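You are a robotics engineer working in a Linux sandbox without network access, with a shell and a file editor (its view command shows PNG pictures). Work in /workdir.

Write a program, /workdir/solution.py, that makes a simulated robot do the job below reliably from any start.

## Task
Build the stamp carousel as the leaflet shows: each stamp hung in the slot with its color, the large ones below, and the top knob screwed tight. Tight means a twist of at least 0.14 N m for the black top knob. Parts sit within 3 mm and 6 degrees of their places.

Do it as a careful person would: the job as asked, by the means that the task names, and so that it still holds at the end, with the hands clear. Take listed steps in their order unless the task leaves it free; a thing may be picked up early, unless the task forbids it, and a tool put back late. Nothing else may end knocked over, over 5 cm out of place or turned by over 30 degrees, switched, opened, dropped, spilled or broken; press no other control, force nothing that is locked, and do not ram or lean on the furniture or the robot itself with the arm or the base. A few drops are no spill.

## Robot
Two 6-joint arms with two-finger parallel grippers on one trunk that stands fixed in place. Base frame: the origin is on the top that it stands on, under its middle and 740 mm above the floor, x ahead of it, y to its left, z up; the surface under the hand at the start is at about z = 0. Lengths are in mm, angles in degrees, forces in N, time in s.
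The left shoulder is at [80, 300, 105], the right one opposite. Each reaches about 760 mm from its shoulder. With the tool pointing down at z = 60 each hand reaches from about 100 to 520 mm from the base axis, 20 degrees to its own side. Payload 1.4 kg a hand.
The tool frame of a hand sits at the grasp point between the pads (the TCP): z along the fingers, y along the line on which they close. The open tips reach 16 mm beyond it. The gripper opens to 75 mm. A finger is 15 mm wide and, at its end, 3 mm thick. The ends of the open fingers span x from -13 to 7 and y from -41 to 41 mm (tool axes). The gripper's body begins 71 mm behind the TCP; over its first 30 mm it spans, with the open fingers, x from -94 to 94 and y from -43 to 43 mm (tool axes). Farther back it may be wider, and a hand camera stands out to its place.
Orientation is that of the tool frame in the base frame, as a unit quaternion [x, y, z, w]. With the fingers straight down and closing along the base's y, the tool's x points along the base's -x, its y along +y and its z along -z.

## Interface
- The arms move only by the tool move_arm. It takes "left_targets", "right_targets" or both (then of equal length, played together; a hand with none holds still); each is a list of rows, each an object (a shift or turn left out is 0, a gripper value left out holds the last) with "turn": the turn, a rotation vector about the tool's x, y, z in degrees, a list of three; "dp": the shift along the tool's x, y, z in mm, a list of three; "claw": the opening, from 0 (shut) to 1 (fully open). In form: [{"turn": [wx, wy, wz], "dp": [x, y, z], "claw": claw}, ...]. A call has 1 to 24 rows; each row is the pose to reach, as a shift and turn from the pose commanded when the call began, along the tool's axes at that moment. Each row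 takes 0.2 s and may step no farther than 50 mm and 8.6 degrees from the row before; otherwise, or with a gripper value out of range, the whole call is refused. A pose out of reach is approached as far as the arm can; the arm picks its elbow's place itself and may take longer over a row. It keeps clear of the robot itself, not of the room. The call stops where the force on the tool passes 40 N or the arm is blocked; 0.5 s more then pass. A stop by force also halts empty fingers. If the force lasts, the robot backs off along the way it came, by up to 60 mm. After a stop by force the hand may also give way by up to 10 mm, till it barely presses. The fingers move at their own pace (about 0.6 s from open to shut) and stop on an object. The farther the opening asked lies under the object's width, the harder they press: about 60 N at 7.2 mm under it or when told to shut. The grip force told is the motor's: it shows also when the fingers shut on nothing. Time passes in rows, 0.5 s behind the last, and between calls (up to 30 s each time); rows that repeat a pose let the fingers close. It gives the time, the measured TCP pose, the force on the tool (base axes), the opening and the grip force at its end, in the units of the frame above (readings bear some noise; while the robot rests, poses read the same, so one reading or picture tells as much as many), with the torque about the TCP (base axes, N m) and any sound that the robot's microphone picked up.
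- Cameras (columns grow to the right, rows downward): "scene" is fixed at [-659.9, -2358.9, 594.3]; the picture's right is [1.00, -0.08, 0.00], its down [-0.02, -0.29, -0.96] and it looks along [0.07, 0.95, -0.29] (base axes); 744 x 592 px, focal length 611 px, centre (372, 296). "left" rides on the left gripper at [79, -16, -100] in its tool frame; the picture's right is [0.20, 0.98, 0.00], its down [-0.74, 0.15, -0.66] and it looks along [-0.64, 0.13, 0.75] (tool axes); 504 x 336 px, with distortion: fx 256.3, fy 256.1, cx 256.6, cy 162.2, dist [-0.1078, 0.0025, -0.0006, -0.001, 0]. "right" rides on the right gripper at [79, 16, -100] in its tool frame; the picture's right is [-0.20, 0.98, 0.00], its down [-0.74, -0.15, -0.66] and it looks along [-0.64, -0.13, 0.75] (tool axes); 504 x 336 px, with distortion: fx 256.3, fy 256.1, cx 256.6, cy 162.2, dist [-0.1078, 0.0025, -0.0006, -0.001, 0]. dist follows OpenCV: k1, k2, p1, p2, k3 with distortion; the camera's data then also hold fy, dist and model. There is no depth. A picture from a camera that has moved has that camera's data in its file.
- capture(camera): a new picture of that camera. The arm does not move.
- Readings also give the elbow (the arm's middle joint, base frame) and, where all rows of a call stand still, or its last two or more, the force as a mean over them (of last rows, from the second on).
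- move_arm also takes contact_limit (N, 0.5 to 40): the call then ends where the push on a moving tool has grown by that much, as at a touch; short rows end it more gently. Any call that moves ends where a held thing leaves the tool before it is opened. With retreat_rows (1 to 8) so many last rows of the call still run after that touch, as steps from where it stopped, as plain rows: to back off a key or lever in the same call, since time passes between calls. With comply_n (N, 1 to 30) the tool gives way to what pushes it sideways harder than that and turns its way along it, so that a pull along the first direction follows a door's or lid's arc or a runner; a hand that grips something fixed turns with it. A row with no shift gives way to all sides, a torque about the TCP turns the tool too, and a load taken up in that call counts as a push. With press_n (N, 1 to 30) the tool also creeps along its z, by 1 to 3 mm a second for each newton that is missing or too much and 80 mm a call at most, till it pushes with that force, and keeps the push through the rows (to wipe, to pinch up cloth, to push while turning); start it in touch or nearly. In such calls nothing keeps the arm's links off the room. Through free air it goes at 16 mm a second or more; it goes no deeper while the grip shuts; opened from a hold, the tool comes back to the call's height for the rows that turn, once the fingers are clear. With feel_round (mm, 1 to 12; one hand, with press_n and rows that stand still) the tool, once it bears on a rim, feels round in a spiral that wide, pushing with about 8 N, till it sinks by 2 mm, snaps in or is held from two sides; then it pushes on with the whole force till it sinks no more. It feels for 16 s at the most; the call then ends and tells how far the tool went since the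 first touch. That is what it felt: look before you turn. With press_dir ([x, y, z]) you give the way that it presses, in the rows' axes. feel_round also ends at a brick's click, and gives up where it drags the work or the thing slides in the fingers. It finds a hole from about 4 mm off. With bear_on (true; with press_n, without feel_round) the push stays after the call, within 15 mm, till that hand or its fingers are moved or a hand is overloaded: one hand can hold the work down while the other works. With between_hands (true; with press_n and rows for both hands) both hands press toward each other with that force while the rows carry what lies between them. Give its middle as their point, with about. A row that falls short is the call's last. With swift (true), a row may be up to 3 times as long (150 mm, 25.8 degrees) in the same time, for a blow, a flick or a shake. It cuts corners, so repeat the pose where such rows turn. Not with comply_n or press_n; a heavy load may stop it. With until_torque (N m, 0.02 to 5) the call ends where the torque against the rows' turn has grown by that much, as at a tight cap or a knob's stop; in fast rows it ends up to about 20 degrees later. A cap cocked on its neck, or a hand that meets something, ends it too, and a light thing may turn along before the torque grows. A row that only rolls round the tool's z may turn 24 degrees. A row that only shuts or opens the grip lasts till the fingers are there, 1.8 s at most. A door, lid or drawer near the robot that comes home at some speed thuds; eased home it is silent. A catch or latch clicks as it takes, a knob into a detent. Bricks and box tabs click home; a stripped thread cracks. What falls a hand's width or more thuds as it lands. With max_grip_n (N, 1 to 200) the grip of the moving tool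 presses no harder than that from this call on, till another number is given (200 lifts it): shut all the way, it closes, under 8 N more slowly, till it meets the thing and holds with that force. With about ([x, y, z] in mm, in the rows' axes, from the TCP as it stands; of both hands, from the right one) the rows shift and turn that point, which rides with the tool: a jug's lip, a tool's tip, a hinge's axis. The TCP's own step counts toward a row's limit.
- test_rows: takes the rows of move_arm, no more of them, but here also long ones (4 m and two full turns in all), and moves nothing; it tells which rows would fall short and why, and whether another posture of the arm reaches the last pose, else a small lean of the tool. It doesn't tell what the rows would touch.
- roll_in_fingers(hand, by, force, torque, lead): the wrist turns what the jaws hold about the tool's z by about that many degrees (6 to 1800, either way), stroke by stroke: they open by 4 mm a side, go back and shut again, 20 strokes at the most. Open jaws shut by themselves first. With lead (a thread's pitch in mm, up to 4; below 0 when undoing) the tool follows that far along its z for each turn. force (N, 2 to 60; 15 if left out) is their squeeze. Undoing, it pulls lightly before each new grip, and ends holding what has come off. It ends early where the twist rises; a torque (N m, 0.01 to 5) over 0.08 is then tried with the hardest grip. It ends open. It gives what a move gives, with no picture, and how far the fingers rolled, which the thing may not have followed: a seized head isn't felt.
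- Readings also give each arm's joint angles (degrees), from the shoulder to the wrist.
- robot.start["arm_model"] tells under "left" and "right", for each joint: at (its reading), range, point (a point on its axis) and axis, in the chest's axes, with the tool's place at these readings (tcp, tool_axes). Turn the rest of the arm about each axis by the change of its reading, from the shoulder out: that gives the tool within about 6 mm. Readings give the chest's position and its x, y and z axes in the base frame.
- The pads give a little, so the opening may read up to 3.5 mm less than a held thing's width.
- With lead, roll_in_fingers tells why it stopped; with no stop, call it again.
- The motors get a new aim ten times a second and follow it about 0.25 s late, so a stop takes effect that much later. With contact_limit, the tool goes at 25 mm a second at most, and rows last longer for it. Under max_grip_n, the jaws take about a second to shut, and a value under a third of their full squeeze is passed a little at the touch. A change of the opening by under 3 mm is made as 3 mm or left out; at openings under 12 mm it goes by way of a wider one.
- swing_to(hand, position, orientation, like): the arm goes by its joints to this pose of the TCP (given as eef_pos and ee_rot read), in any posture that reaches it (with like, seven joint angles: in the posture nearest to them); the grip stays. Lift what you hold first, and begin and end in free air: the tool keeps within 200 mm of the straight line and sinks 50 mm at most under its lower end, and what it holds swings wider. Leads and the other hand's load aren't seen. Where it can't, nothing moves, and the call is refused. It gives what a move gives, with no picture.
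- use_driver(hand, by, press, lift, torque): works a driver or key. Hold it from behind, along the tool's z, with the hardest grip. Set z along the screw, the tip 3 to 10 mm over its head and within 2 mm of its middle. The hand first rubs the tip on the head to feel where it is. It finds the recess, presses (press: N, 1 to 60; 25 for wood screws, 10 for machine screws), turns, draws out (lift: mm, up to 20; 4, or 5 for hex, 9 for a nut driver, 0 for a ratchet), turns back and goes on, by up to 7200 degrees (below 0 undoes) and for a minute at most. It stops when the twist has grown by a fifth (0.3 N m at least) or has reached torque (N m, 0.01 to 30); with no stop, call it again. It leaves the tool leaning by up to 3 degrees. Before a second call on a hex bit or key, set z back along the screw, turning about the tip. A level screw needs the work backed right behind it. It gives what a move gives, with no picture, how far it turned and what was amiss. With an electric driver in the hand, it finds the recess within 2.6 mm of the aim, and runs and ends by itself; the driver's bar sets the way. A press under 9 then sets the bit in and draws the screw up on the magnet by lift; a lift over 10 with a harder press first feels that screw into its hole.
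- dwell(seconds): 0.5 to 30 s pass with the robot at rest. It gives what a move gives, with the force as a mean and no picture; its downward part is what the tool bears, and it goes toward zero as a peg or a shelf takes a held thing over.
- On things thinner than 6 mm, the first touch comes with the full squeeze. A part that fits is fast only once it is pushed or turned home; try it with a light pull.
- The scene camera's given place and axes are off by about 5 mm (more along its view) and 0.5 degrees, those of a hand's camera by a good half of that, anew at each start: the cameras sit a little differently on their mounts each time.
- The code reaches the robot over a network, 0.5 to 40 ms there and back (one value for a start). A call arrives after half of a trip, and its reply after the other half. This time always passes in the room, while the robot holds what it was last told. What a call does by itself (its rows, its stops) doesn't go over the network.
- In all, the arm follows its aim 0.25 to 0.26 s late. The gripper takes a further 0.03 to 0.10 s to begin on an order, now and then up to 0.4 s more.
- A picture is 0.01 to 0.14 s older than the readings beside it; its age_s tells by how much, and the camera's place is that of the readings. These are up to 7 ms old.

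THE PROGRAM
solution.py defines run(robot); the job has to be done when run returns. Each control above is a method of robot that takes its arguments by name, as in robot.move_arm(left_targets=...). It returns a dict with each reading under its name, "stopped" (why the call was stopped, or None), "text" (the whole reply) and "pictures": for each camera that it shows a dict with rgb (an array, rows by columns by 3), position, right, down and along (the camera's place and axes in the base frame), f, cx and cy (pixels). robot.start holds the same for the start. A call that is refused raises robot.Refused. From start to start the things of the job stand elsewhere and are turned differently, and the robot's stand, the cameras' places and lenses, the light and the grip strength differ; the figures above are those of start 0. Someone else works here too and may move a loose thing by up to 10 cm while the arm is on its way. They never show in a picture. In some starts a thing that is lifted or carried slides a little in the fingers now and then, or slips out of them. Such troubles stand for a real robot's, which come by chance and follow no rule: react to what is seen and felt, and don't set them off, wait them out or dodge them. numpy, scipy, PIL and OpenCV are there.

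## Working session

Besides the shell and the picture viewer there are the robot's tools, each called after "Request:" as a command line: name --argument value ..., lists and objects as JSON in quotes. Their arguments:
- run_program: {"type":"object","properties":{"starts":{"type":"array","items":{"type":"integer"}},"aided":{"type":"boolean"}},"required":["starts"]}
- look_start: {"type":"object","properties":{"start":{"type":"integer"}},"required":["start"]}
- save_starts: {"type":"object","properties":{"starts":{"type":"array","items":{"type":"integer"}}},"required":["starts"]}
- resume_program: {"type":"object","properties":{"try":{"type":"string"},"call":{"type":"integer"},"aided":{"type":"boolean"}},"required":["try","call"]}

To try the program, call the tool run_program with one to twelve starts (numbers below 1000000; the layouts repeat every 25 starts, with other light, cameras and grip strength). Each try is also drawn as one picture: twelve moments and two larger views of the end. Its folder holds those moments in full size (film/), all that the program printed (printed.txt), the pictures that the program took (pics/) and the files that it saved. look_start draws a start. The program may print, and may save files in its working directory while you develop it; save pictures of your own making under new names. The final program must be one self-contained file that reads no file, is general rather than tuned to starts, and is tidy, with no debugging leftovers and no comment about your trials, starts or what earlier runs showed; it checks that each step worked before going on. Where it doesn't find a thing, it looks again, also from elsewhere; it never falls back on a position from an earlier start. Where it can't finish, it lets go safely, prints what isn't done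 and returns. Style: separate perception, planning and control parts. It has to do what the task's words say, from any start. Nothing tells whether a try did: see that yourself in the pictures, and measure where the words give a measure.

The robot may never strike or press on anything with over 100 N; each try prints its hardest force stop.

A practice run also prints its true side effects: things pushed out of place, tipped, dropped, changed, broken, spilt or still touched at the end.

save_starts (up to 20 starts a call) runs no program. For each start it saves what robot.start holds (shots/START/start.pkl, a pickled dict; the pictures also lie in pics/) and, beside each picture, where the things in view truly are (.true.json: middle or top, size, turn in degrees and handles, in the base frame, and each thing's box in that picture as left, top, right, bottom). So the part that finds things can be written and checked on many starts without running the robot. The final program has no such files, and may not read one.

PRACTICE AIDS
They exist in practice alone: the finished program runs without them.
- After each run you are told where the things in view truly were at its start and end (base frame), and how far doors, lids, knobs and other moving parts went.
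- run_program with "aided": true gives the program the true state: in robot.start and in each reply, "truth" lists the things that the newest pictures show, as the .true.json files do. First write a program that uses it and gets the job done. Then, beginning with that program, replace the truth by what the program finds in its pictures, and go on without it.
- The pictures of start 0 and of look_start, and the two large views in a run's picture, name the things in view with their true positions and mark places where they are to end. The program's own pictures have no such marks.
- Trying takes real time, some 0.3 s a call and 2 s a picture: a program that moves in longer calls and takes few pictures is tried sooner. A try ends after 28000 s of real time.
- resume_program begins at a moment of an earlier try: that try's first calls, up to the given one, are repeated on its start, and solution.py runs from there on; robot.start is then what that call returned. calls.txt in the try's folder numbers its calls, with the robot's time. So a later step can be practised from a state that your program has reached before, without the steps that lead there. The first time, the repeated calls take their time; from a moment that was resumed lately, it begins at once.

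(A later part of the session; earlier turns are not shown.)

```bash
cd /workdir && cat src/h_plan.py
```

```text
# ======================================================================================
# Planning: which hand takes which part, how, and where it takes it
# ======================================================================================

class Trouble(Exception):
    """A step did not work; the caller may try again. weight tells how much that speaks against the same way."""

    weight = 1


def raised(tools, height, floor, opening=0.0):
    """The tools raised by this height, or by more if their fingertips would not clear the floor."""
    lowest = apply(tools, np.vstack(finger_hulls(opening)))[..., 2].min(-1)
    return shifted(tools, np.maximum(height, floor + 1.5 - lowest)[..., None] * UP)


@dataclass
class Grip:
    """How a kind of part is held. The point pad of the tool meets its axis at that height, with the
    fingertips above floor. Then its width, the squeeze (N) and its weight (kg). For a long reach with a
    flat tool, it may be held by slack higher and nearer to the fingertips, so that the gripper clears the table."""
    pad: tuple
    height: float
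    floor: float
    width: float
    force: float
    weight: float
    slack: float = 0.0

    @property
    def opening(self):
        return self.width + 21

    @property
    def narrow_opening(self):
        return self.width + 13

    @property
    def slacks(self):
        return self.slack * (TILTS > 50)

    @property
    def grasps(self):
        """The tool in the part's frame, for each of the headings and tilts."""
        tools = tool_pose(np.zeros(3), HEADINGS[:, None], TILTS) @ frame(position=-np.outer(self.slacks, UP) - self.pad)
        return raised(tools, self.height + self.slacks, self.floor)


GRIPS = {"large stamp": Grip((1, 0, 9), 55, 44.6, 21.6, 20, 0.015),
         "small stamp": Grip((1, 0, 9), 49, 38.6, 17.6, 20, 0.01),
         "long sleeve": Grip((0, 0, 6), 54, 0, 20.5, 25, 0.015),
         "short sleeve": Grip((0, 0, 6), 32, 0, 20.5, 25, 0.01),
         "large wheel": Grip((0, 0, 7), 22, PLATE_TOP, 22, 40, 0.07, 4.5),
         "small wheel": Grip((0, 0, 7), 22, PLATE_TOP, 22, 40, 0.05, 4.5),
         "collar": Grip((3, 0, 13), 5, 0, 25.2, 25, 0.037),
         "knob": Grip((0, 0, 1), 21, 0, 28.3, 40, 0.02)}
HEADINGS = np.arange(0, 360, 10.0)
TILTS = np.array([-45, -30, -15, 0, 12, 25, 33, 40, 46, 52, 60.0])
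SIDE_TILTS = np.array([-42, -38, -34, -30, -15, 0, 15, 28, 33, 38, 42.0])
SKEWS, LEANS = (0, -12, 12, -24, 24), (0, -9, 9, -17, 17)
HANDY_TILTS = np.where((TILTS >= 0) & (TILTS < 45), ((TILTS - 25) / 18) ** 2, np.inf)
# Straight ways up from the table: their slant, their rise and their cost.
WAYS = ((0, 74, 0), (-0.6, 74, 0.6), (0.6, 74, 0.6), (-1.3, 74, 1.3), (0.6, 32, 2), (-0.6, 32, 2), (1.8, 24, 2.5))
DOWN_AND_UP = abs(np.linspace(-1, 1, 9))
# At its slot, a stamp is led from that far out and up (hover) by the mouth to over the end.
SLOT_HOVER, SLOT_MOUTH, SLOT_END = (56, 40), 37.0, (-0.8, 4)
# A stamp that leads the wheel round bears on it lightly, so that the others do not rattle.
SLOT_LEAD = (3, -2)
ROUTE_FLOOR, POST_HOVER, TURN_STEP = 64.0, POST_TOP + 14, 15
CAROUSEL_RADIUS, NEIGHBOURHOOD = 96.0, 140.0
PUSH_LENGTH, PUSH_OPENING, PUSH_TILTS = 80.0, 14.0, (10, 22, 34, 44, 54, 62)
FINISHED = [turned("", (88, 40), (88, 107)).points, turned("", (71, 120), (71, 182)).points]


def side_grasps(kind, rest, skews=(0,), leans=(0,)):
    """The tool in the frame of a part that has toppled: its middle, and nothing wider, is between the
    fingertips. The jaws may be skewed about the vertical and lean about the part's length."""
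    shape, grip, pad = SHAPES[kind], GRIPS[kind], np.array([1, 0, 11])
    headings, middle = np.arange(0, 360, 180 if lean_of(rest) < 135 else 45), apply(rest, [shape.middle * UP])[0, 2]
    tools = tool_pose(np.zeros(3), headings[:, None], SIDE_TILTS).reshape(-1, 1, 1, 4, 4) @ frame(position=-pad)
    tools = frame(rot(2, np.reshape(skews, (-1, 1))) @ rot(0, leans)) @ tools
    tools = raised(tools.reshape(-1, 4, 4), middle, 0, grip.opening)
    x, y, z = np.moveaxis(apply(inverse(tools) @ rest, shape.cloud), -1, 0)
    inside = (z < FINGER[-1, 0]) & (x < FINGER_EDGE) & (x > np.interp(z, FINGER[:, 0], FINGER[:, 1]))
    sound = (np.max(abs(y) * inside, 1) < grip.width / 2 + 4.5) & (apply(tools, [pad])[:, 0, 2] < middle + 4)
    return inverse(rest) @ tools[sound]


def spun(grasps, rest=np.eye(4)):
    """A row of these grasps for each heading to which a part that rests in this way may be turned."""
    return inverse(rest) @ standing(0, 0, 0, HEADINGS[:, None]) @ rest @ grasps


def first_row(costs):
    return np.where(HEADINGS[:, None] == 0, costs, np.inf)


def lifted(tools, slant, rise):
    """The tools risen, and moved along the gap between their jaws by slant for each mm of that."""
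    along = unit(np.cross(tools[..., :3, 1], UP))
    return shifted(tools, np.asarray(rise)[..., None] * (UP + slant * along))


def aimed_tools(point, headings, tilts, distances):
    """The tool pointing at a point from each of these headings, tilts and distances."""
    tools = tool_pose(point, np.reshape(headings, (-1, 1, 1)), np.reshape(tilts, (-1, 1)))
    return (tools @ standing(0, 0, np.negative(distances))).reshape(-1, 4, 4)


def hover_over(part):
    """The rise from the table at which the fingertips pass over a part."""
    return (np.concatenate(part.hulls)[:, 2].max() + 12) * UP


def neck_play(wheel):
    """How far a stamp is raised in its slot for the plate to be in the middle of its neck."""
    return (STAMPS[CARRIES[wheel]][3] - FLARE_TOP - PLATE_TOP) / 2


@dataclass
class Step:
    """One thing to do with a part: to "take" or "push" it, to bring it to the "table", the "post" or its
    "slot", or to "turn" the wheel by it. pose is where it is or is to go, way one of WAYS."""
    cost: float
    action: str = ""
    hand: str = ""
    part: Part = None
    grasp: np.ndarray = None
    pose: np.ndarray = None
    way: int = 0
    angle: float = 0.0


def cheapest(steps):
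    return min(steps, key=lambda step: step.cost, default=Step(np.inf))


def least(costs):
    return np.unravel_index(np.argmin(costs), costs.shape)


@dataclass
class Hold:
    """The ways in which a hand can take a part; or how it holds it, turned to each heading."""
    hand: str
    part: Part
    grasps: np.ndarray
    costs: np.ndarray
    ways: np.ndarray = None

    def step(self, later, action, **where):
        """The first step of the best way, given what each grasp will cost later on."""
        index = least(self.costs + later)
        cost = (self.costs + later)[index]
        if self.ways is None:
            return Step(cost, action, self.hand, self.part, self.grasps[0, 0], **where)
        return Step(cost, "take", self.hand, self.part, self.grasps[index], self.part.pose, self.ways[index])


class Planner:
    """Chooses steps by their costs, which grow as a pose gets cramped or awkward."""

    SWITCH, REPEAT, TURN, BLIND, OBLIQUE, RELAY, PUSH = 0.4, 1.2, 1.5, 2.0, 2.0, 4.5, 8.0

    def __init__(self, scene, arms):
        self.scene, self.arms = scene, arms
        self.first_spread = [arm.pose[1, 3] for arm in arms.values()]
        self.shunned, self.last, self.wanted = [], (None, None), None

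    @property
    def hands(self):
        return [hand for hand, arm in self.arms.items() if self.scene.map.knows(arm.model)]

    @property
    def bench(self):
        if not self.scene.one("foot"):
            spread = self.first_spread + [part.pose[1, 3] for part in self.scene.parts]
            return Bench((min(spread) - 140, max(spread) + 140))
        x, y = self.scene.pose[:2, 3]
        return Bench((y - 900, y + 635), x + 210, y + 265, y + OTHER_WORK)

    def space(self, hand, ignore=(), more=(), floor=0.0, other_joints=None):
        """The room of a hand among the parts, the robot's own pieces and more hulls."""
        other = self.arms[OTHER[hand]]
        points, tool = other.model.links(parked(other.hand) if other_joints is None else other_joints)
        foot = np.vstack([apply(arm_base(other.hand), box([0], (-60, 0, 60), [34])), np.linspace(*points[:2], 5)[:2]])
        body = np.vstack([balls(foot, 50), arm_balls(points),
                          balls(apply(tool, [[-44, 0, -90], [-10, 0, -20], [87, 0, -110]]), 60)])
        columns = [(x, y, radius, z - radius, z + radius) for x, y, z, radius in body]
        hulls = [hull for part in self.scene.parts if part not in ignore and not part.lost for hull in part.hulls]
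        return Space(self.arms[hand].model, columns + [column(hull) for hull in [*hulls, *more]], self.bench, floor)

    def shun(self, weight=1):
        """Makes the pose that a hand last went to costly, so that the next try is a different one."""
        self.shunned += [self.last] * weight

    def penalties(self, hand, tools):
        added = np.zeros(tools.shape[:-2])
        for pose in (pose for which, pose in self.shunned if which == hand):
            near = np.linalg.norm(tools[..., :2, 3] - pose[:2, 3], axis=-1) < 70
            added += 1.5 * near * (np.sum(tools[..., :3, :3] * pose[:3, :3], (-1, -2)) > 1 + 2 * np.cos(22 * RAD))
        return added

    def table_costs(self, hand, part, pose, grasps, built=False, without=None):
        """The cost of each grasp for taking a part at this pose or leaving it there, and the number
        of its way up. With built, the carousel counts as finished."""
        space = self.space(hand, [part, without], [apply(self.scene.pose, hull) for hull in FINISHED] * built)
        opening, tools, load = GRIPS[part.kind].opening, pose @ grasps, apply(pose, part.shape.cloud)
        space.bench.other_work = min(space.bench.other_work, load[:, 1].min() - 25)
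        level = abs(tools[..., 2, 1]) < (0.33 if lean_of(pose) > 45 else 0.15)
        below = np.full(level.shape, np.inf)
        below[level] = space.costs(tools[level][:, None], opening)
        room = min(8, space.around(balls(load[None], 0))[0] - 1)
        costs, ways = np.full(below.shape, np.inf), np.zeros(below.shape, int)
        for number, (slant, rise, extra) in enumerate(WAYS):
            open_ = costs > below + extra + 0.3
            start = tools[open_][:, None]
            poses = lifted(start, slant, rise * np.array([0.3, 0.65, 1]))
            cost = np.maximum(below[open_], space.costs(poses, opening)) + extra
            cost += self.BLIND * space.model.hides(space.model.joints(poses[:, 1]), load.mean(0))
            carried = load + (poses - start)[..., None, :3, 3]
            cost[space.around(balls(carried.reshape(len(cost), 3 * len(load), 3), 0)) < room] = np.inf
            ways[open_] = np.where(cost < costs[open_], number, ways[open_])
            costs[open_] = np.minimum(cost, costs[open_])
        return costs + self.penalties(hand, tools) + 4 * np.maximum(tools[..., 2, 0], 0) ** 2, ways

    def post_costs(self, hand, part, grasps):
        """The cost of each grasp for putting a part on the post, and the height at which to let go."""
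        seat = SEATS[part.kind]
        heights = np.linspace(POST_HOVER, seat, int((POST_HOVER - seat) / 14) + 2)
        tools = (self.scene.pose @ standing(0, 0, heights))[:, None, None] @ grasps
        costs = np.maximum.accumulate(self.space(hand, [part]).costs(tools[..., None, :, :], GRIPS[part.kind].opening))
        costs += np.where((heights < POST_TOP - 40) | (heights == seat), (heights - seat) / 9, np.inf)[:, None, None]
        lowest, costs = heights[costs.argmin(0)], costs.min(0) + self.penalties(hand, tools[0])
        if part.kind == "knob":
            costs = np.max([np.roll(costs, shift, 0) for shift in range(7)], 0)
        return costs, lowest

    def slot_costs(self, hand, wheel, angle, grasps):
        """The cost of each grasp for hanging a stamp in the slot that points to this heading."""
        kind, slots = wheel.kind, len(wheel.dots)
        shape, turned = SHAPES[CARRIES[kind]], self.scene.pose @ standing(0, 0, SEATS[kind], angle)
        hulls = [apply(turned @ slot_pose(kind, slot * 360 / slots), hull)
                 for slot in (-2, -1, 1, 2) for hull in shape.bulk[::3]]
        hulls += [apply(turned, wheel.shape.bulk[0]), apply(turned, wheel.shape.bulk[1] - 13 * UP)]
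        own = [part for part in self.scene.all_of(CARRIES[kind]) if not part.resting]
        space = self.space(hand, [wheel, *own], hulls)
        way = turned @ slot_pose(kind, 0, *np.transpose([SLOT_HOVER, (SLOT_MOUTH, neck_play(kind)), (0, 0), (0, 28)]))
        tools = way @ grasps[..., None, :, :]
        costs = space.costs(tools, GRIPS[CARRIES[kind]].narrow_opening) + self.penalties(hand, tools[..., 2, :, :])
        return costs + self.sight_costs(tools[..., 2, :, :] @ space.model.mount, apply(way[2], [shape.middle * UP])[0])

    def has_passage(self, hand, wheel, angle, room=7.0):
        """Whether a stamp has this much room to come into the slot that points to this heading."""
        kind, play = wheel.kind, neck_play(wheel.kind)
        own = [part for part in self.scene.all_of(CARRIES[kind]) if not part.resting]
        way = slot_pose(kind, 0, *np.transpose([SLOT_HOVER, (SLOT_MOUTH, play), (24, play), (12, play)]))
        points = apply(self.scene.pose @ standing(0, 0, SEATS[kind], angle) @ way, SHAPES[CARRIES[kind]].cloud)
        return bool(self.space(hand, [wheel, *own]).around(balls(points, 0)).min() > room)

    def sight_costs(self, cameras, head):
        """How badly each camera pose shows a hanging stamp: too flat, too steep, or from behind the post."""
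        rays, post = unit(cameras[..., :3, 3] - head), self.scene.pose[:3, 3] - head
        slope = ((np.arcsin(rays[..., 2]) / RAD - 33) / 16) ** 2
        return np.where(slope < 4, slope, np.inf) + 4 * np.clip(1 - abs(wrap(heading(rays) - heading(post))) / 40, 0, 1)

    def holds(self, parts):
        """The one way in which a part is held now, or else the ways to take any of these."""
        for hand, arm in self.arms.items():
            part = self.scene.held_by(arm)
            if part:
                return [Hold(hand, part, spun(inverse(part.place.offset)), first_row(0))]
        return self.takes(parts)

    def takes(self, parts, **changes):
        holds = []
        for hand, part in itertools.product(self.hands, parts):
            grasps = side_grasps(part.kind, part.place.rest, SKEWS, LEANS) if part.lying else GRIPS[part.kind].grasps
            costs, ways = self.table_costs(hand, part, part.pose, grasps, **changes)
            if part.lying:
                oblique = np.round(abs(grasps[:, 2, 1]) + abs((part.pose @ grasps)[:, 2, 1]), 2)
                best = np.argsort(costs + 10 * oblique + 99 * (oblique > 0))[:24]
                costs += 10 * oblique + self.OBLIQUE * (oblique > 0)
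                grasps, costs, ways = spun(grasps[best]), first_row(costs[best]), ways[None, best]
            else:
                costs += GRIPS[part.kind].slacks
            repeats = sum(np.isclose(grasps[..., 2, 0], grasp[2, 0]) for which, grasp in part.taken if which == hand)
< truncated lines 290-298 >
        rooms = [np.linalg.norm(spots[:, :2] - centre, axis=1) - radius for centre, radius in areas]
        rooms += [other.distance(spots) - NEIGHBOURHOOD * (other is self.wanted)
                  for other in self.scene.parts if other is not part and other.resting]
        room = np.minimum(np.min(rooms, 0), self.bench.room(*spots.T)) - (55 if lying else part.shape.radius)
        merit = np.where(room > 12, np.minimum(room, 55), -np.inf)
        for hand in hands:
            merit -= 0.2 * np.maximum(abs(np.linalg.norm(spots - self.arms[hand].model.base[:3, 3], axis=1) - 330), 70)
        chosen = []
        while len(chosen) < 7 and merit.max() > -np.inf:
            chosen.append(spots[merit.argmax()])
            merit[np.linalg.norm(spots - chosen[-1], axis=1) < 60] = -np.inf
        return chosen

    def relay(self, hold, later, rest=np.eye(4)):
        """The best way by a place on the table; later has, for each hand, the cost of each grasp from there."""
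        part, lying, steps = hold.part, lean_of(rest) > 45, []
        grasps = spun(side_grasps(part.kind, rest), rest) if lying else GRIPS[part.kind].grasps
        for taker in (hand for hand in later if later[hand].min() < np.inf):
            for spot in self.free_spots(part, {hold.hand, taker}, lying):
                leaving, ways = self.table_costs(hold.hand, part, standing(*spot) @ rest, spun(hold.grasps[0], rest))
                taking = self.table_costs(taker, part, standing(*spot) @ rest, grasps, built=True)[0]
                for shift, yaw in enumerate(HEADINGS):
                    onward = (np.roll(taking, -shift, 0) + later[taker]).min() + self.RELAY
                    steps.append(hold.step(np.roll(leaving, -shift, 0) + onward, "table",
                                           pose=standing(*spot, yaw) @ rest, way=ways[shift, 0]))
        return cheapest(steps)

    def lay_down(self, hold):
        """The best way by a place where a part lies so that it can be taken again and stood up."""
        part, steps = hold.part, []
        for rest in rests_of(part.kind)[2:]:
            grasps, later = spun(side_grasps(part.kind, rest)), {}
            for hand in self.hands:
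                costs = [self.table_costs(hand, part, standing(*spot), grasps)[0] for spot in self.free_spots(part, [hand])]
                later[hand] = first_row(self.RELAY + np.min(costs + [np.full(grasps.shape[:2], np.inf)], (0, 1)))
            steps.append(self.relay(hold, later, rest))
        return cheapest(steps)

    def in_the_way(self, part):
        """Whether the carousel would touch a part, or make it too hard to take."""
        distance = part.distance(self.scene.pose[:3, 3])
        return distance < CAROUSEL_RADIUS or (distance < 2 * CAROUSEL_RADIUS and all(
            hold.costs.min() > 2.7 for hold in self.takes([part], built=True)))

    def clear_away(self, parts):
        """The next step toward standing one of the parts where it is out of the carousel's way."""
        nearest = min(self.hands, key=lambda hand: gap(self.arms[hand].model.base, self.scene.pose)[0])
        later = {hand: HANDY_TILTS + 2.0 * (hand != nearest) for hand in self.hands}
        holds = self.holds(parts)
        steps = [self.relay(hold, later) for hold in holds]
        if cheapest(steps).cost > 2 * self.RELAY + 1:
            steps += [self.lay_down(hold) for hold in holds if hold.part.lying or hold.ways is None]
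        return cheapest(steps)

    def make_way(self, part):
        """The first step toward moving a neighbour that keeps the hands from a part."""
        self.wanted = part
        near = [other for other in self.scene.parts if other.resting and not other.fitted and other is not part
                and part.distance(other.centre) < NEIGHBOURHOOD]
        near.sort(key=lambda other: (not self.takes([part], without=other), part.distance(other.centre)))
        return next((step for other in near if (step := self.clear_away([other])).cost < np.inf), Step(np.inf))

    def taking_cost(self, part, **changes):
        return min((hold.costs.min() for hold in self.takes([part], **changes)), default=np.inf)

    def push_start(self, hand, part, shift):
        """The cost of pushing a part by this shift, and the pose at which the fingertips come down behind it."""
        points, hover, turn = apply(part.pose, part.shape.cloud), hover_over(part), rot(2, heading(shift))
        middle, places = points.mean(0) * [1, 1, 0], box(np.arange(-58, 0, 7), (-13, 0, 13), [0])
        tips = aimed_tools(middle, HEADINGS[::2], PUSH_TILTS, [FINGER[-1, 0]])[:, None] @ standing(0, 0, 0, HEADINGS[::3])
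        starts = shifted(raised(tips.reshape(-1, 1, 4, 4), 0, 1, PUSH_OPENING), places @ turn.T)
        ahead, aside = np.moveaxis((points - middle) @ turn - places[:, None], -1, 0)[:2]
        lead_in = np.where((ahead > 0) & (abs(aside) < 6), ahead, np.inf).min(1)
        costs = 2 * self.penalties(hand, starts) + lead_in / 16 + abs(places[:, 1]) / 6
        touching, clear = self.space(hand, [part]), self.space(hand, [part], points[:, None])
        for space, way in ((touching, [shift / 2]), (touching, [shift, shift + hover]), (clear, [0 * UP, hover / 2, hover])):
            costs[costs < np.inf] += space.costs(shifted(starts[costs < np.inf, None], way), PUSH_OPENING) / 3
        loop = box(np.linspace(0, 1, 6), (0, 1), [0])[:, :2] @ [shift, hover]
        costs[costs < np.inf] += crowding(clear.model.joints(shifted(starts[costs < np.inf, None], loop)), hand) / 2
        return costs.min(), starts[least(costs)]

    def push(self, part):
        """The best way to push a toppled part on with the fingertips, if it is then much easier to take.
        It may come to lie short of the end of the push, or beyond."""
        points, steps, limit = apply(part.pose, part.shape.cloud), [], self.taking_cost(part) - self.PUSH
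        if limit < 0:
            return None
        for hand, shift in itertools.product(self.hands, circle(PUSH_LENGTH, count=12)):
            rooms = self.space(hand, [part]).around(balls(points + np.linspace(0, 1, 5)[:, None, None] * shift, 0))
            if rooms.min() < min(rooms[0], 8) - 1 or points[:, 0].min() + shift[0] < 0:
                continue
            cost, start = self.push_start(hand, part, shift)
            if cost < np.inf:
                short, far = (Part(part.kind, Place(shifted(part.pose, share * shift), part.place.rest))
                              for share in (0.7, 1.4))
                cost += min(self.taking_cost(short, without=part), self.taking_cost(far, without=part) + 8, 20)
                steps.append(Step(cost - rooms[-1] / 10, "push", hand, part, inverse(part.pose) @ start,
                                  shifted(part.pose, shift)))
        return cheapest(steps) if cheapest(steps).cost < limit else None

    def thread(self, parts):
        """The next step toward putting the one part in this list on the post."""
        part, holds, steps = parts[0], self.holds(parts), []
        for hold in holds:
            costs, heights = self.post_costs(hold.hand, part, hold.grasps)
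            best = least(costs)
            steps.append(hold.step(costs.min(0), "post", pose=standing(0, 0, heights[best], HEADINGS[best[0]])))
        if cheapest(steps).cost > self.RELAY + 1:
            later = {hand: self.post_costs(hand, part, GRIPS[part.kind].grasps)[0].min(0) for hand in self.hands}
            steps += [self.relay(hold, later) for hold in holds]
        return cheapest(steps)

    def hang(self, stamps):
        """The next step toward hanging one of these stamps: with the wheel as it stands, after
        turning the wheel, or after standing the stamp elsewhere."""
        wheel, holds = self.scene.wheel_for(stamps[0]), self.holds(stamps)
        usual, count = GRIPS[stamps[0].kind].grasps, 360 // TURN_STEP

        @functools.cache
        def table(hand, notch):
            angle = yaw_of(wheel.pose) + notch * TURN_STEP
            return self.slot_costs(hand, wheel, angle, usual), 0 if self.has_passage(hand, wheel, angle) else np.inf

        def hanging(hand, stamp, shift):
            return sum(table(hand, (self.notch(wheel, stamp) + shift) % count))

        if holds and holds[0].ways is None:
            hold, angle = holds[0], yaw_of(wheel.pose) + self.notch(wheel, holds[0].part) * TURN_STEP
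            steps = [hold.step(self.slot_costs(hold.hand, wheel, angle, hold.grasps), "slot")]
            steps *= self.has_passage(hold.hand, wheel, angle, 4.5)
        else:
            steps = [hold.step(hanging(hold.hand, hold.part, 0), "slot") for hold in holds]
        if cheapest(steps).cost < self.TURN + 1.5:
            return cheapest(steps)
        turns = self.turns(wheel, lambda hand, notch: table(hand, notch % count)[0])
        for hold, (shift, turn) in itertools.product(holds, turns.items()):
            if shift and hold.ways is not None:
                steps.append(replace(turn, cost=turn.cost + (hold.costs + hanging(hold.hand, hold.part, shift)).min()))
        if cheapest(steps).cost > self.RELAY + 2:
            for hold in holds:
                steps.append(self.relay(hold, {hand: np.min([turn.cost + hanging(hand, hold.part, shift)
                                                             for shift, turn in turns.items()], 0)
                                               for hand in self.hands}))
                if steps[-1].cost < self.RELAY + 4:
                    break
        return cheapest(steps)

    @staticmethod
    def notch(wheel, stamp):
        """The angle of a stamp's slot on the wheel, in steps of turning."""
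        return wheel.dots.index(stamp.color) * 360 // len(wheel.dots) // TURN_STEP

    def slot_heading(self, stamp):
        return heading(self.scene.seat_of(stamp)[:3, 3] - self.scene.pose[:3, 3])

    def turns(self, wheel, table):
        """For each number of notches that the wheel can be turned by its stamps: the first step, at the whole cost."""
        count, grasps = 360 // TURN_STEP, GRIPS[CARRIES[wheel.kind]].grasps
        hung = [stamp for stamp in self.scene.all_of(CARRIES[wheel.kind]) if stamp.fitted]
        best, queue = {0: Step(0.0)}, [0]
        while queue:
            shift = queue.pop(0)
            for hand, stamp, sense in itertools.product(self.hands, hung, (-1, 1)):
                start = self.notch(wheel, stamp) + shift
                costs = table(hand, start)
                for notches in range(sense, 9 * sense, sense):
                    costs = np.maximum(costs, table(hand, start + notches))
                    cost, end = best[shift].cost + self.TURN + 0.5 * costs.min(), (shift + notches) % count
                    if cost < best.get(end, Step(np.inf)).cost - 0.01:
                        best[end] = replace(best[shift], cost=cost) if shift else Step(
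                            cost, "turn", hand, stamp, grasps[least(costs)], angle=notches * TURN_STEP)
                        queue.append(end)
        return best

    def reseat(self, stamp):
        """The best way to take hold of a stamp where it hangs."""
        wheel, grasps = self.scene.wheel_for(stamp), GRIPS[stamp.kind].grasps
        tables = {hand: self.slot_costs(hand, wheel, self.slot_heading(stamp), grasps) for hand in self.hands}
        return cheapest(Step(costs.min(), "turn", hand, stamp, grasps[least(costs)]) for hand, costs in tables.items())

    def stroke(self, knob):
        """The best way to turn the knob: the grasp in the post's frame at which a stroke starts, and its angle."""
        grasps, steps = GRIPS["knob"].grasps, []
        for hand in self.hands:
            tools = self.scene.pose @ standing(0, 0, [SEATS["knob"], POST_HOVER + 12])[None, None] @ grasps[:, :, None]
            costs = self.space(hand, [knob]).costs(tools, GRIPS["knob"].narrow_opening)
            costs += self.penalties(hand, tools[:, :, 0]) + ((TILTS - 36) / 15) ** 2
            for width in range(4, 12):
                worst = np.max([np.roll(costs, shift, 0) for shift in range(width + 1)], 0)
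                steps.append(Step(worst.min() - 0.3 * width, "turn", hand, knob, grasps[least(worst)], angle=-10 * width))
        return cheapest(steps)

    def lookout(self, tools, point, room, sight):
        """The best hand and pose of these for a look at a point; sight prices the rays from there to the camera."""
        best = (np.inf, None, None)
        for hand in self.hands:
            model = self.arms[hand].model
            joints = model.joints(tools)
            free = self.space(hand, floor=ROUTE_FLOOR).clearance(joints, SHUT)
            possible = (free > room) & (joint_ease(joints) > 6) & ~model.hides(joints, point)
            costs = np.where(possible, self.penalties(hand, tools), np.inf)
            costs += sight((tools @ model.mount)[:, :3, 3] - point) + self.SWITCH * (hand != self.last[0])
            costs += np.nan_to_num(abs(joints[:, 4:]) / 160).sum(1)
            best = min(best, (costs.min(), hand, tools[costs.argmin()]), key=lambda option: option[0])
        if best[0] == np.inf:
            raise Trouble("no hand can look there")
        return best[1:]

    def close_look(self, point, facing=None):
        """A hand and the pose of its tool for a close look at the point, if possible along the direction facing."""
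        def sight(rays):
            slant = unit(rays)[:, 2] if facing is None else abs(unit(rays) @ facing)
            return abs(np.linalg.norm(rays, axis=1) - 263) / 100 + 3 * abs(slant - 0.8)

        tools = aimed_tools(point, HEADINGS[::2], (-15, 0, 15, 30, 45, 60), (100, 150, 210, 270, 330))
        return self.lookout(tools, point, 18, sight)

    def side_look(self, stamp):
        """A hand and the pose of its tool for a look under the wheel at the block of a hanging stamp."""
        def sight(rays):
            slope = (np.arcsin(unit(rays)[:, 2]) / RAD - 34) / 8
            aside = abs(wrap(heading(rays) - self.slot_heading(stamp))) / 45
            costs = slope ** 2 + aside ** 2 + np.linalg.norm(rays, axis=1) / 50
            return np.where(aside + 0.5 * np.maximum(slope, 0) < 1.5, costs, np.inf)

        tools = aimed_tools(stamp.centre, HEADINGS, (20, 28, 35, 42, 50), (42, 60, 85))
        return self.lookout(tools, stamp.pose[:3, 3] + 9 * UP, 11, sight)

    def route(self, arm, goal):
        """A clear path of the joints for an arm with what it holds, or None."""
        other, part = self.arms[OTHER[arm.hand]], self.scene.held_by(arm)
        floor = ROUTE_FLOOR if self.scene.one("foot") else POST_TOP + 7
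        space = self.space(arm.hand, [part], floor=floor, other_joints=other.joints)
        load = apply(part.place.offset, part.shape.cloud) if part else None
        routes = (find_route(space, arm.joints, goal, arm.opening, load, margin) for margin in (22, 12))
        return next((route for route in routes if route is not None), None)
```

```bash
cd /workdir && cat src/m_job.py
```

```text
# ======================================================================================
# The job
# ======================================================================================

class Unfinished(Exception):
    """The job cannot go on."""


class Job(Fitter):
    LOOSE_KINDS = [kind for kind in SHAPES if kind not in WHEELS and kind != "foot"]

    def __init__(self, robot):
        super().__init__(robot)
        self.lenses = {hand: self.look(arm, robot.start) for hand, arm in self.arms.items()}
        self.focus = None

    @property
    def stretch(self):
        """The range of y in which the kit may lie."""
        return self.scene.pose[1, 3] + np.array([-450, 560]) if self.scene.one("foot") else (-700, 1100)

    def raise_hands(self):
        for arm in self.arms.values():
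            arm.synchronize()
            place = arm.pose[:3, 3]
            arm.slide(tool_pose([*place[:2], 265], heading(place - arm.model.base[:3, 3]), 33), speed=25, end="roughly")

    def look_over(self, hand, points, need, most):
        """Pictures from above that show the points as often as is needed, and the need that is left."""
        space, views = self.planner.space(hand, floor=POST_TOP + 7), []
        chosen, need = choose_lookouts(space, self.lenses[hand], points, need, most)
        for joints in chosen:
            with suppress(Trouble):
                views.append(self.look_from(hand, space.model.tool(joints)))
        return views, need

    def look_round(self, views):
        """Adds pictures of the whole table from above, and finds the wheels and the foot on the way."""
        points = table_grid((20, 545), (-700, 1100), 26).reshape(-1, 3) + 20 * UP
        reach = {hand: np.linalg.norm(points - arm_base(hand)[:3, 3], axis=1) for hand in SIDES}
        needs = {hand: np.where(points[:, 1] * side > -60, 2.5, 1.0) * (reach[hand] > 70) * (reach[hand] < 740)
                 for hand, side in SIDES.items()}
        for hand in list(SIDES) * 3:
            need, (low, high) = needs[hand], self.stretch
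            need *= (points[:, 1] > low) & (points[:, 1] < high)
            wheels = [wheel.centre for wheel in self.scene.parts if wheel.kind in WHEELS and wheel.resting]
            if hand not in self.planner.hands:
                need += sum(4.0 * (np.linalg.norm(points - wheel, axis=1) < 90) for wheel in wheels)
            new, needs[hand] = self.look_over(hand, points, need, 6)
            views += new
            self.scene.find_wheels(new)
            self.scene.discover(views, ["foot"], self.stretch, 0.66)

    def find_missing(self, views):
        """Finds the parts in these pictures, with a close look wherever one may be."""
        visited = []
        for attempt in range(9):
            leads = self.scene.discover(views, self.LOOSE_KINDS, self.stretch, 0.7)
            leads = [lead for lead in leads if all(np.linalg.norm(lead - old) > 45 for old in visited)]
            if not self.scene.missing() or not leads:
                break
            visited.append(leads[0])
            for side in range(2):
                with suppress(Trouble):
                    views.append(self.look_closely(leads[0] + 30 * UP))
                    self.scene.review(views[-1])
        self.scene.discover(views, self.LOOSE_KINDS, self.stretch, 0.58)

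    def survey(self, views):
        for attempt in range(2):
            self.look_round(views)
            if self.scene.one("foot"):
                self.find_missing(views)
            if not self.scene.missing():
                break
        if not all(self.scene.one(kind) for kind in ("foot", *WHEELS)):
            raise Unfinished("the foot and both wheels were not all found")
        self.scene.read_colors(views)

    def begin(self):
        """Maps the table. The foot is found once more at the end, in all pictures and with both arms calibrated."""
        views = list(self.lenses.values())
        self.scene.find_wheels(views)
        self.raise_hands()
        self.survey(views)
        self.scene.refind(views, self.scene.one("foot"), 40, 0.8)

    def read_label(self, stamp):
        stamp.inspected += 1
        view = self.look_closely(stamp.pose[:3, 3] + 12 * UP, stamp.pose[:3, 1])
        self.confirm(view, stamp)

    def search(self, part):
        """Looks for a lost part around the place where it was last known: from above, closely, then everywhere."""
        centre, views = part.pose[:3, 3] * [1, 1, 0] + 20 * UP, []
        points = centre + table_grid((-150, 151), (-150, 151), 25).reshape(-1, 3)
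        for hand in sorted(self.planner.hands, key=lambda hand: gap(arm_base(hand), part.pose)[0]):
            for view in self.look_over(hand, points, 2.5, 3)[0]:
                views.append(view)
                self.scene.review(view)
            if self.scene.refind(views, part, 220, 0.7):
                return
        for shift in [np.zeros(3)] * 2 + list(circle(110, count=5)):
            with suppress(Trouble):
                views.append(self.look_closely(centre + shift))
                self.scene.review(views[-1])
                if self.scene.refind(views[-2:], part, 240, 0.66):
                    return
        self.look_round(views)
        if not self.scene.refind(views, part, 500, 0.66):
            part.abandoned = True
            raise Trouble(f"the {part} was not found")

    def advance(self, parts, plan):
        """Does the next thing that one of these parts needs; plan chooses among those on the table."""
        for held in filter(None, map(self.scene.held_by, self.arms.values())):
            step = plan([held]) if held in parts and not held.askew else Step(np.inf)
            return self.perform(step if step.cost < np.inf else self.planner.clear_away([held]))
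        for part in parts:
            self.focus = part
            if part.lost:
                return self.search(part)
            if part.lying:
                parts, plan = [part], self.planner.clear_away
                break
            if not part.resting:
                return self.perform(self.planner.reseat(part)) if part.kind in STAMPS else self.inspect(part)
            if part.kind in STAMPS and part.label < 7 and part.inspected < 3:
                return self.read_label(part)
        step = plan(parts)
        if step.cost == np.inf:
            step = self.planner.make_way(parts[0])
        if parts[0].lying and step.part in (None, parts[0]):
            step = self.planner.push(parts[0]) or step
        parts[0].abandoned = step.cost == np.inf
        return self.perform(step)

    def perform(self, step):
        if step.cost == np.inf:
            raise Trouble("no hand can do the next step")
        self.focus = step.part
        {"take": self.take, "push": self.push, "table": self.leave, "post": self.thread, "slot": self.hang,
         "turn": self.turn}[step.action](step)

    def persist(self, pending, act, patience):
        """Acts on the parts that pending lists until there are none, and tries again after trouble.
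        A part that keeps giving trouble waits until the others have had their turn."""
        troubles = []
        for attempt in range(5 * patience):
            parts = [part for part in pending() if not part.abandoned]
            parts = [part for part in parts if troubles.count(part) < 6] or parts
            if not parts or len(troubles) > patience:
                return
            try:
                act(parts)
            except Trouble as trouble:
                print(f"Trying again: {trouble}.")
                troubles.append(self.focus)
                self.planner.shun(trouble.weight)
                for arm in self.arms.values():
                    self.notice_loss(arm)

    def make_room(self):
        """Moves what stands too near the post, before the large wheel comes over it."""
        def pending():
            return [part for part in self.scene.parts if not part.fitted and part.kind != "large wheel"
                    and (not part.resting or self.planner.in_the_way(part))]

        self.persist(pending, lambda parts: self.advance(parts[:1], self.planner.clear_away), 16)

    def look_along_rim(self, kind):
        """Checks each hanging stamp that can be seen from the side once more, now that it has its neighbors."""
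        hung = [stamp for stamp in self.scene.all_of(kind) if stamp.fitted]
        for stamp in sorted(hung, key=lambda stamp: self.planner.slot_heading(stamp) % 360):
            with suppress(Trouble):
                self.check_hung(self.look_from(*self.planner.side_look(stamp)), stamp)

    def fit(self, kind, plan):
        def pending():
            return [part for part in self.scene.all_of(kind) if not part.fitted]

        self.persist(pending, lambda parts: self.advance(parts, plan), 12 + 2 * COUNTS[kind])
        if kind in self.scene.missing():
            self.survey([])
        if kind in STAMPS:
            self.look_along_rim(kind)
        for part in pending():
            part.abandoned = False
        self.persist(pending, lambda parts: self.advance(parts, plan), 14)
        if kind in SEATS and (pending() or kind in self.scene.missing()):
            raise Unfinished(f"the {kind} could not be fitted")

    def build(self):
        self.begin()
        for kind in SEATS:
            if kind == "large wheel":
                self.make_room()
            self.fit(kind, self.planner.thread)
            if kind in CARRIES:
                self.fit(CARRIES[kind], self.planner.hang)
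        knob = self.scene.one("knob")
        self.persist(lambda: [knob] * (not knob.tight),
                     lambda parts: self.tighten(knob) if knob.fitted else self.advance(parts, self.planner.thread), 12)

    def finish(self):
        """Puts down what is still held, clears the hands, and tells what is not done."""
        for arm in self.arms.values():
            self.persist(lambda: [part for part in [self.scene.held_by(arm)] if part],
                         lambda parts: self.leave(self.planner.clear_away(parts)), 3)
        for arm in self.arms.values():
            with suppress(Trouble):
                self.park(arm)
        undone = [f"{part} not fitted" for part in self.scene.parts if not part.fitted]
        undone += [f"{kind} not found" for kind in self.scene.missing()]
        undone += ["knob not tight"] * (not any(part.tight for part in self.scene.parts))
        print("Not done: " + ", ".join(undone) + "." if undone else "The carousel is built and its knob is tight.")


def run(robot):
    job = Job(robot)
    try:
        job.build()
    except (Unfinished, Trouble) as reason:
        print(f"Stopping: {reason}.")
    job.finish()
```

```bash
cd /workdir && sed -n 286,300p src/h_plan.py; cat src/f_scene.py
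```

```text
                grasps, costs, ways = spun(grasps[best]), first_row(costs[best]), ways[None, best]
            else:
                costs += GRIPS[part.kind].slacks
            repeats = sum(np.isclose(grasps[..., 2, 0], grasp[2, 0]) for which, grasp in part.taken if which == hand)
            costs = costs + self.REPEAT * np.maximum(repeats - 1, 0) + self.SWITCH * (hand != self.last[0])
            holds.append(Hold(hand, part, grasps, costs, ways))
        return [hold for hold in holds if hold.costs.min() < np.inf]

    def free_spots(self, part, hands, lying=False):
        """Places on the table, well apart, where these hands could leave and take the part."""
        post = self.scene.pose[:2, 3]
        spots = table_grid((140, 470), (post[1] - 370, post[1] + 540), 15).reshape(-1, 3)
        areas = [(post, CAROUSEL_RADIUS + 25)] + [(arm.model.base[:2, 3], 90) for arm in self.arms.values()]
        rooms = [np.linalg.norm(spots[:, :2] - centre, axis=1) - radius for centre, radius in areas]
        rooms += [other.distance(spots) - NEIGHBOURHOOD * (other is self.wanted)


# ======================================================================================
# Perception: what is known of the parts, kept up to date with every picture
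# ======================================================================================

class Part:
    """A part of the kit. label is the log odds that a stamp's label is on its -y side."""

    def __init__(self, kind, place):
        self.kind, self.shape, self.place = kind, SHAPES[kind], place
        self.color, self.dots, self.label = None, None, 0.0
        self.fitted, self.tight, self.lost, self.abandoned = kind == "foot", False, False, False
        self.inspected, self.reseated, self.taken = 0, 0, []

    def __str__(self):
        return self.kind.replace(" ", f" {self.color} ") if self.color else self.kind

    @property
    def pose(self):
        return self.place.pose

    @property
    def centre(self):
        return apply(self.pose, [self.shape.middle * UP])[0]

    @property
    def hulls(self):
        pose = self.pose
        return [apply(pose, points) for points in self.shape.bulk]

    @property
    def resting(self):
        return isinstance(self.place, Place) and not self.lost

    @property
    def lying(self):
        return self.resting and lean_of(self.pose) > 45

    @property
    def askew(self):
        """Whether a held part is not square to the jaws. It is then only laid down again."""
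        return abs(self.place.offset[1, 2]) > 0.15

    @property
    def reversed(self):
        """Whether a stamp was seen hanging with its label toward the post."""
        return self.label < -1.5

    def distance(self, points):
        """How far the points are beside the part, seen from above."""
        x, y, radius = column(np.concatenate(self.hulls))[:3]
        return np.linalg.norm(points[..., :2] - [x, y], axis=-1) - radius

    def may_show(self, views, point, tolerance):
        """Whether the pictures have a stamp's color at this point; other parts are not told by color."""
        color = median_color([patch_color(view, point + circle(4, count=6)) for view in views])
        return not self.color or color_distances([color], [self.color])[0, 0] < tolerance

    def note_label(self, evidence):
        """Adds evidence, and turns the stamp's frame round if the label is on the other side.
        Poor pictures share their errors, so that many of them count for less than a clear one."""
        self.label = np.cbrt(self.label ** 3 + evidence ** 3)
        if self.label < 0:
            self.label, half_turn = -self.label, standing(0, 0, 0, 180)
            if isinstance(self.place, Place):
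                self.place.rest = self.place.rest @ half_turn
            else:
                self.place.offset = self.place.offset @ half_turn


class Scene:
    """The parts that were found. Its pose is that of the post, on which the carousel is built."""

    TABLE = (-30, 620)

    def __init__(self):
        self.map, self.parts = Map(), []

    def all_of(self, kind):
        return [part for part in self.parts if part.kind == kind]

    def one(self, kind):
        return next(iter(self.all_of(kind)), None)

    def held_by(self, arm):
        return next((part for part in self.parts if getattr(part.place, "base", None) is arm), None)

    def missing(self):
        return [kind for kind, count in COUNTS.items() if len(self.all_of(kind)) < count]

    @property
    def pose(self):
        return standing(*self.one("foot").pose[:2, 3])

    def wheel_for(self, stamp):
        return next(self.one(wheel) for wheel in CARRIES if CARRIES[wheel] == stamp.kind)

    def seat_of(self, stamp, out=0.0, up=0.0):
        """The pose of a stamp in the slot of its color."""
        wheel = self.wheel_for(stamp)
        return wheel.pose @ slot_pose(wheel.kind, wheel.dots.index(stamp.color) * 360 / len(wheel.dots), out, up)

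    def miss_of(self, stamp):
        """The twist from its seat to a stamp, taken at its head: x runs along the rim, y toward the post."""
        head = standing(0, 0, STAMPS[stamp.kind][3])
        return to_twist(inverse(self.seat_of(stamp) @ head) @ stamp.pose @ head)

    def settle(self, part):
        """Notes where a part that leaves the fingers will come to rest."""
        pose = part.pose
        on_post = inverse(self.pose) @ pose
        if part.kind in SEATS and np.linalg.norm(on_post[:2, 3]) < 15 and pose[2, 3] < POST_TOP + 3:
            height = np.clip(pose[2, 3], SEATS["knob"], KNOB_START) if part.kind == "knob" else SEATS[part.kind]
            part.place = Attached(self, standing(0, 0, height, yaw_of(on_post)))
        elif part.kind in STAMPS and self.wheel_for(part).fitted and np.linalg.norm(self.miss_of(part)[:3]) < 18:
            part.place = Attached(self.wheel_for(part), inverse(self.wheel_for(part).pose) @ self.seat_of(part))
        else:
            rest = min(rests_of(part.kind), key=lambda rest: np.linalg.norm(rest[2, :3] - pose[2, :3]))
            part.place, part.lost = Place(pose, rest), pose[2, 3] > rest[2, 3] + 5

    def unblocked(self, view, pose, middle, ignore=()):
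        """The view without the parts that may hide one at this pose."""
        camera, hulls = view.pose, []
        reach = np.linalg.norm(pose[:2, 3] - camera[:2, 3])
        height = apply(pose, [middle * UP])[0, 2]
        for part in self.parts:
            if part not in ignore and not part.lost:
                nearer = np.linalg.norm(part.pose[:2, 3] - camera[:2, 3]) < reach - 5
                hulls += [hull for hull in part.hulls
                          if hull[:, 2].min() > height - 1.5 or (nearer and hull[:, 2].max() > pose[2, 3] + 6)]
        return view.without([apply(inverse(camera), hull) for hull in hulls])

    def view_of(self, view, part):
        return self.unblocked(view, part.pose, part.shape.middle, [part])

    @staticmethod
    def best_views(views, point, count):
        merits = np.array([sight_quality(view, view.pose[None], point[None], 12)[0, 0]
                           / np.linalg.norm(view.pose[:3, 3] - point) for view in views])
        return [views[index] for index in np.argsort(-merits)[:count] if merits[index] > 3e-4]

    def sight(self, view, part, slack=3.0):
        """Fits a resting part near its place in one picture, and keeps a good fit for the map."""
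        pose = inverse(view.pose) @ part.pose
        middle = apply(pose, [part.shape.middle * UP])[0]
        if (not 30 < middle[2] < 700 or np.any(abs(view.project(middle) - view.centre) > 0.6 * view.size)
                or view.model.hides(view.joints, part.centre)):
            return None
        view = self.view_of(view, part)
        wide = np.clip(slack * view.focal[0] / middle[2], 3, 10)
        fit = fit_shape(view, part.shape, pose, (slack, slack, 1.2, 0.6, 0.6, 5), (wide, 0.7 * wide, 3, 2, 1.5),
                        pivot=inverse(part.place.rest))
        if fit.samples < 25:
            return None
        if fit.support > 0.66:
            self.map.sightings.append(Sighting(view, fit, part.place))
            if part.kind in STAMPS:
                part.note_label(label_evidence(view, part.kind, view.pose @ fit.pose))
        return fit

    def find_wheels(self, views):
        """Wheels show their whole pose in one picture, so the arms are first calibrated on them."""
        grid = table_grid(self.TABLE, (-750, 1100), 5)
        for view, kind in itertools.product(views, WHEELS):
            fit = find_wheel(view, kind, grid)
            if fit and all(wheel.resting and wheel.dots is None for wheel in self.all_of(kind)):
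                if not self.one(kind):
                    self.parts.append(Part(kind, Place(view.pose @ fit.pose)))
                wheel = self.one(kind)
                turn = yaw_of(wheel.pose) - yaw_of(view.pose @ fit.pose)
                pose = fit.pose @ standing(0, 0, 0, turn - wrap(turn, 360 / WHEELS[kind][1]))
                fit = fit_shape(view, wheel.shape, pose, (15, 15, 25, 4, 4, 6), (2, 1.5))
                self.map.sightings.append(Sighting(view, fit, wheel.place))
        self.map.adjust((300, 100, 30, 10, 3, 3))

    def is_taken(self, point, ignore=None, room=6.0):
        return any(part.distance(point) < room for part in self.parts if part.resting and part is not ignore)

    def candidates(self, views, kind, grid, count, sought=None, rest=np.eye(4)):
        """The likeliest places of such a part that no other part explains, with their scores.
        A known part that is sought may touch others or be at its last place, and its color comes first."""
        middle = apply(rest, [SHAPES[kind].middle * UP])[0, 2]
        spots = blob_spots(views, grid, middle, 75 if kind == "foot" else 20)
        spots = [spot for spot in spots if body_room(*spot) > 0.4 * SHAPES[kind].radius]
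        if sought:
            spots.sort(key=lambda spot: not sought.may_show(views, spot + middle * UP, 0.6))
            spots.insert(0, sought.centre * [1, 1, 0])
        spots, found = (spot for spot in spots if not self.is_taken(spot, sought, -5 if sought else 6)), []
        for spot in itertools.islice(spots, count):
            best = [self.unblocked(view, standing(*spot), middle, [sought])
                    for view in self.best_views(views, spot + middle * UP, 3)]
            if best:
                found.append((*trial(best, kind, spot, rest), kind))
        return found

    def discover(self, views, kinds, stretch, least):
        """Adds the missing parts of these kinds that can be found on this stretch of the table.
        Returns the other places at which one may be, the likeliest first."""
        views = [view for view in views if self.map.knows(view.model)]
        grid = table_grid((self.TABLE[0], self.pose[0, 3] + 205) if self.one("foot") else self.TABLE, stretch, 3)
        count = 8 + sum(COUNTS[kind] - len(self.all_of(kind)) for kind in kinds) + 30 * ("foot" in kinds)
        found = [one for kind in kinds if kind in self.missing() for one in self.candidates(views, kind, grid, count)]
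        found, new = sorted(found, key=lambda one: -one[0]), []
        for score, place, kind in found:
            if score > least and kind in self.missing() and not self.is_taken(place.pose[:3, 3]):
                new.append(Part(kind, place))
                self.parts.append(new[-1])
        for view, part in itertools.product(views, new):
            self.sight(view, part, 4)
        self.map.adjust((10, 3))
        leads = [place.pose[:3, 3] for score, place, kind in found if kind in self.missing()]
        return [lead for lead in leads if not self.is_taken(lead)]

    def read_colors(self, views):
        """Names the colors of the stamps and dots that have none yet."""
        for kind in STAMPS:
            new = [stamp for stamp in self.all_of(kind) if not stamp.color]
            free = [name for name in PALETTES[kind] if all(stamp.color != name for stamp in self.all_of(kind))]
            colors = [median_color([handle_color(self.view_of(view, stamp), kind, stamp.pose)
                                    for view in self.best_views(views, stamp.centre, 5)]) for stamp in new]
            for stamp, name in zip(new, name_colors(colors, free) if new else ()):
                stamp.color = name
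        for wheel in (part for part in self.parts if part.kind in WHEELS and not part.dots):
            colors = np.array([dot_colors(self.view_of(view, wheel), wheel.kind, wheel.pose)
                               for view in self.best_views(views, wheel.centre, 7)])
            wheel.dots = name_colors([median_color(dot) for dot in np.swapaxes(colors, 0, 1)], PALETTES[wheel.kind])

    def review(self, view, skip=None):
        """Checks the resting parts against a new picture. Those that were moved are followed if it is from above."""
        fits = {part: self.sight(view, part) for part in self.parts if part.resting and part is not skip}
        self.map.adjust()
        for part, fit in fits.items():
            gone = fit and fit.support < 0.42 and fit.samples > 40 and unit(view.pose[:3, 3] - part.centre)[2] > 0.25
            if gone and (part.color or part.dots or part.kind not in PALETTES):
                self.refind([view], part, 125, 0.7)

    @staticmethod
    def by_dots(view, wheel, pose):
        """The wheel's pose, turned by whole slots so that the dots' colors are in their places."""
        slots = len(wheel.dots)
        distances = color_distances(dot_colors(view, wheel.kind, pose), wheel.dots)
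        shift = np.argmin([np.trace(np.roll(distances, -shift, 0)) + 1.2 * (shift > 0) for shift in range(slots)])
        return pose @ standing(0, 0, 0, shift * 360 / slots)

    def refind(self, views, part, reach, least):
        """Looks for a part up to reach from where it was; tells whether it was found."""
        x, y = part.pose[:2, 3]
        if part.kind in WHEELS:
            grid = table_grid((x - reach - 110, x + reach + 110), (y - reach - 110, y + reach + 110), 5)
            fits = [(view, find_wheel(view, part.kind, grid)) for view in views]
            found = [(fit.support, Place(self.by_dots(view, part, view.pose @ fit.pose))) for view, fit in fits if fit]
        else:
            grid = table_grid((x - reach, x + reach), (y - reach, y + reach), 3)
            found = [one[:2] for rest in rests_of(part.kind)[::2]
                     for one in self.candidates(views, part.kind, grid, int(reach / 20) + 1, part, rest)]
        for score, place in sorted(found, key=lambda one: -one[0]):
            middle = apply(place.pose, [part.shape.middle * UP])[0]
            stray = lean_of(place.pose) > 45 and middle[1] < self.pose[1, 3] + OTHER_WORK
            if score > least - 0.06 * bool(part.color) and part.may_show(views, middle, 0.4) and not stray:
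                part.place, part.lost, part.label, part.inspected = place, False, 0.0, 0
                for view in views:
                    self.sight(view, part)
                self.map.adjust()
                return True
        return False

    def check_yaw(self, view, stamp):
        """Turns a standing stamp on the map if a close picture shows its block clearly better that way."""
        view, pose = self.view_of(view, stamp), inverse(view.pose) @ stamp.pose
        fits = [fit_shape(view, stamp.shape, pose @ turn, (4, 4, 1.2, 0.6, 0.6, 8), (8, 5, 3, 2, 1.5))
                for turn in standing(0, 0, 0, [0, 20, -20, 40, -40, 60, -60, 80, -80])]
        best = max(fits, key=lambda fit: fit.support)
        if best.support > max(0.66, fits[0].support + 0.03) and gap(fits[0].pose, best.pose)[1] > 5:
            stamp.place = Place(view.pose @ best.pose)
            stamp.label *= gap(pose, best.pose)[1] < 40

    def measure(self, view, part):
        """The pose of a resting part as this picture shows it, if it is near its place."""
        if part.kind in STAMPS and not part.lying:
            self.check_yaw(view, part)
        rest, fit = part.place.rest, self.sight(view, part, 4)
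        if not fit or fit.support < 0.55:
            return None
        level = view.pose @ fit.pose @ inverse(rest)
        return standing(*level[:3, 3], yaw_of(level)) @ part.place.rest

    def measure_held(self, view, part, shape=None):
        """Corrects how the part sits in the fingers; tells whether the picture shows it there.
        It can slide, pitch and spin between the jaws, but hardly move across them."""
        shape, hold, back = shape or CLOSE_SHAPES[part.kind], part.place.offset, inverse(view.model.mount)
        tool, stamp = inverse(hold), part.kind in STAMPS
        pivot = standing(0, 0, (tool @ [0, 0, 7, 1])[2], heading(tool[:3, 1]) - 90)
        if stamp:
            view = self.unblocked(view, part.pose, shape.middle, [part, self.wheel_for(part)])
        plain = not stamp or shows_block(view, shape, back @ hold)
        slack, enough = ((2, 0.8, 2, 1, 4, 7), 0.8) if plain else ((1.5, 0.8, 1.5, 0.5, 1, 0.1), 0.6)
        slips = [frame(rot(1, pitch), slide * UP)
                 for pitch, slide in ((0, 0), (8, 0), (-8, 0), (0, -5), (16, -2), (-16, -2))]
        slips += list(standing(0, 0, 0, [16, -16, 34, -34, 56, -56, 80, -80])) * (stamp and plain)
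        best = fit_near(view, shape, back @ hold, slack, pivot, slips, enough)
        if best.merit < 0.5:
            return False
        part.place.offset = inverse(back) @ best.pose
        part.label *= gap(hold, part.place.offset)[1] < 40
        if stamp and shape is CLOSE_SHAPES[part.kind]:
            part.note_label(label_evidence(view, part.kind, view.pose @ best.pose))
        return True

    def measure_wheel(self, view, wheel):
        """Corrects the pose of a wheel on the post; tells whether the picture shows it there."""
        view, back = self.view_of(view, wheel), inverse(view.pose)
        level = self.pose @ standing(0, 0, SEATS[wheel.kind], yaw_of(wheel.pose))
        searches = ((2, 2, 1.5, 1, 1, 8), (8, 5, 3, 2, 1.5)), ((4, 4, 2.5, 1.5, 1.5, 8), (16, 11, 8, 5, 3, 2, 1.5))
        best = best_fit((fit_shape(view, wheel.shape, back @ level @ turn, *search, back @ level) for search in searches
                         for turn in standing(0, 0, 0, [0, 7, -7, 14, -14, 21, -21, 28])), 0.8)
        if best.merit < (0.62 if best.samples > 50 else 0.8) or best.samples < 35:
            return False
        wheel.place.offset = inverse(self.pose) @ self.by_dots(view, wheel, view.pose @ best.pose)
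        return True

    def measure_hung(self, view, stamp):
        """Corrects how a stamp hangs in its slot; tells whether the picture shows it there.
        A clear look at its outer face outweighs what was known of its label."""
        wheel, seat = self.wheel_for(stamp), self.seat_of(stamp)
        view = self.unblocked(view, seat, stamp.shape.middle, [stamp, wheel])
        shape, pose = hung_shape(wheel.kind), inverse(view.pose) @ seat @ standing(0, 0, 0, self.miss_of(stamp)[5])
        plain = shows_block(view, shape, pose)
        slips = [*standing(0, [0, -5, -10]), *standing(0, 0, 0, [12, -12, 26, -26, 45, -45] * plain)]
        best = fit_near(view, shape, pose, (1, 3, 0.4, 1, 1, 7 if plain else 0.1), standing(0, 0, shape.middle), slips, 0.78)
        if best.merit < 0.48:
            return False
        stamp.place, stamp.lost = Attached(wheel, inverse(wheel.pose) @ view.pose @ best.pose), False
        view = view.without([apply(best.pose, shape.solids[-1].points)])
        stamp.label = min(stamp.label, 3) + label_evidence(view, stamp.kind, stamp.pose)
        return True

    def measure_threaded(self, view, part):
        """Corrects the pose of a part on the post; tells whether the picture shows it at its place."""
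        fit = fit_shape(self.view_of(view, part), part.shape, inverse(view.pose) @ part.pose, (1, 1, 4, 1, 1, 3),
                        (8, 5, 3, 2, 1.5))
        x, y, z = (inverse(self.pose) @ view.pose @ fit.pose)[:3, 3]
        seated = fit.support > 0.5 and -4.5 < z - SEATS[part.kind] < (12 if part.kind == "knob" else 4.5)
        if seated:
            part.place.offset = standing(x, y, z)
        return seated
```

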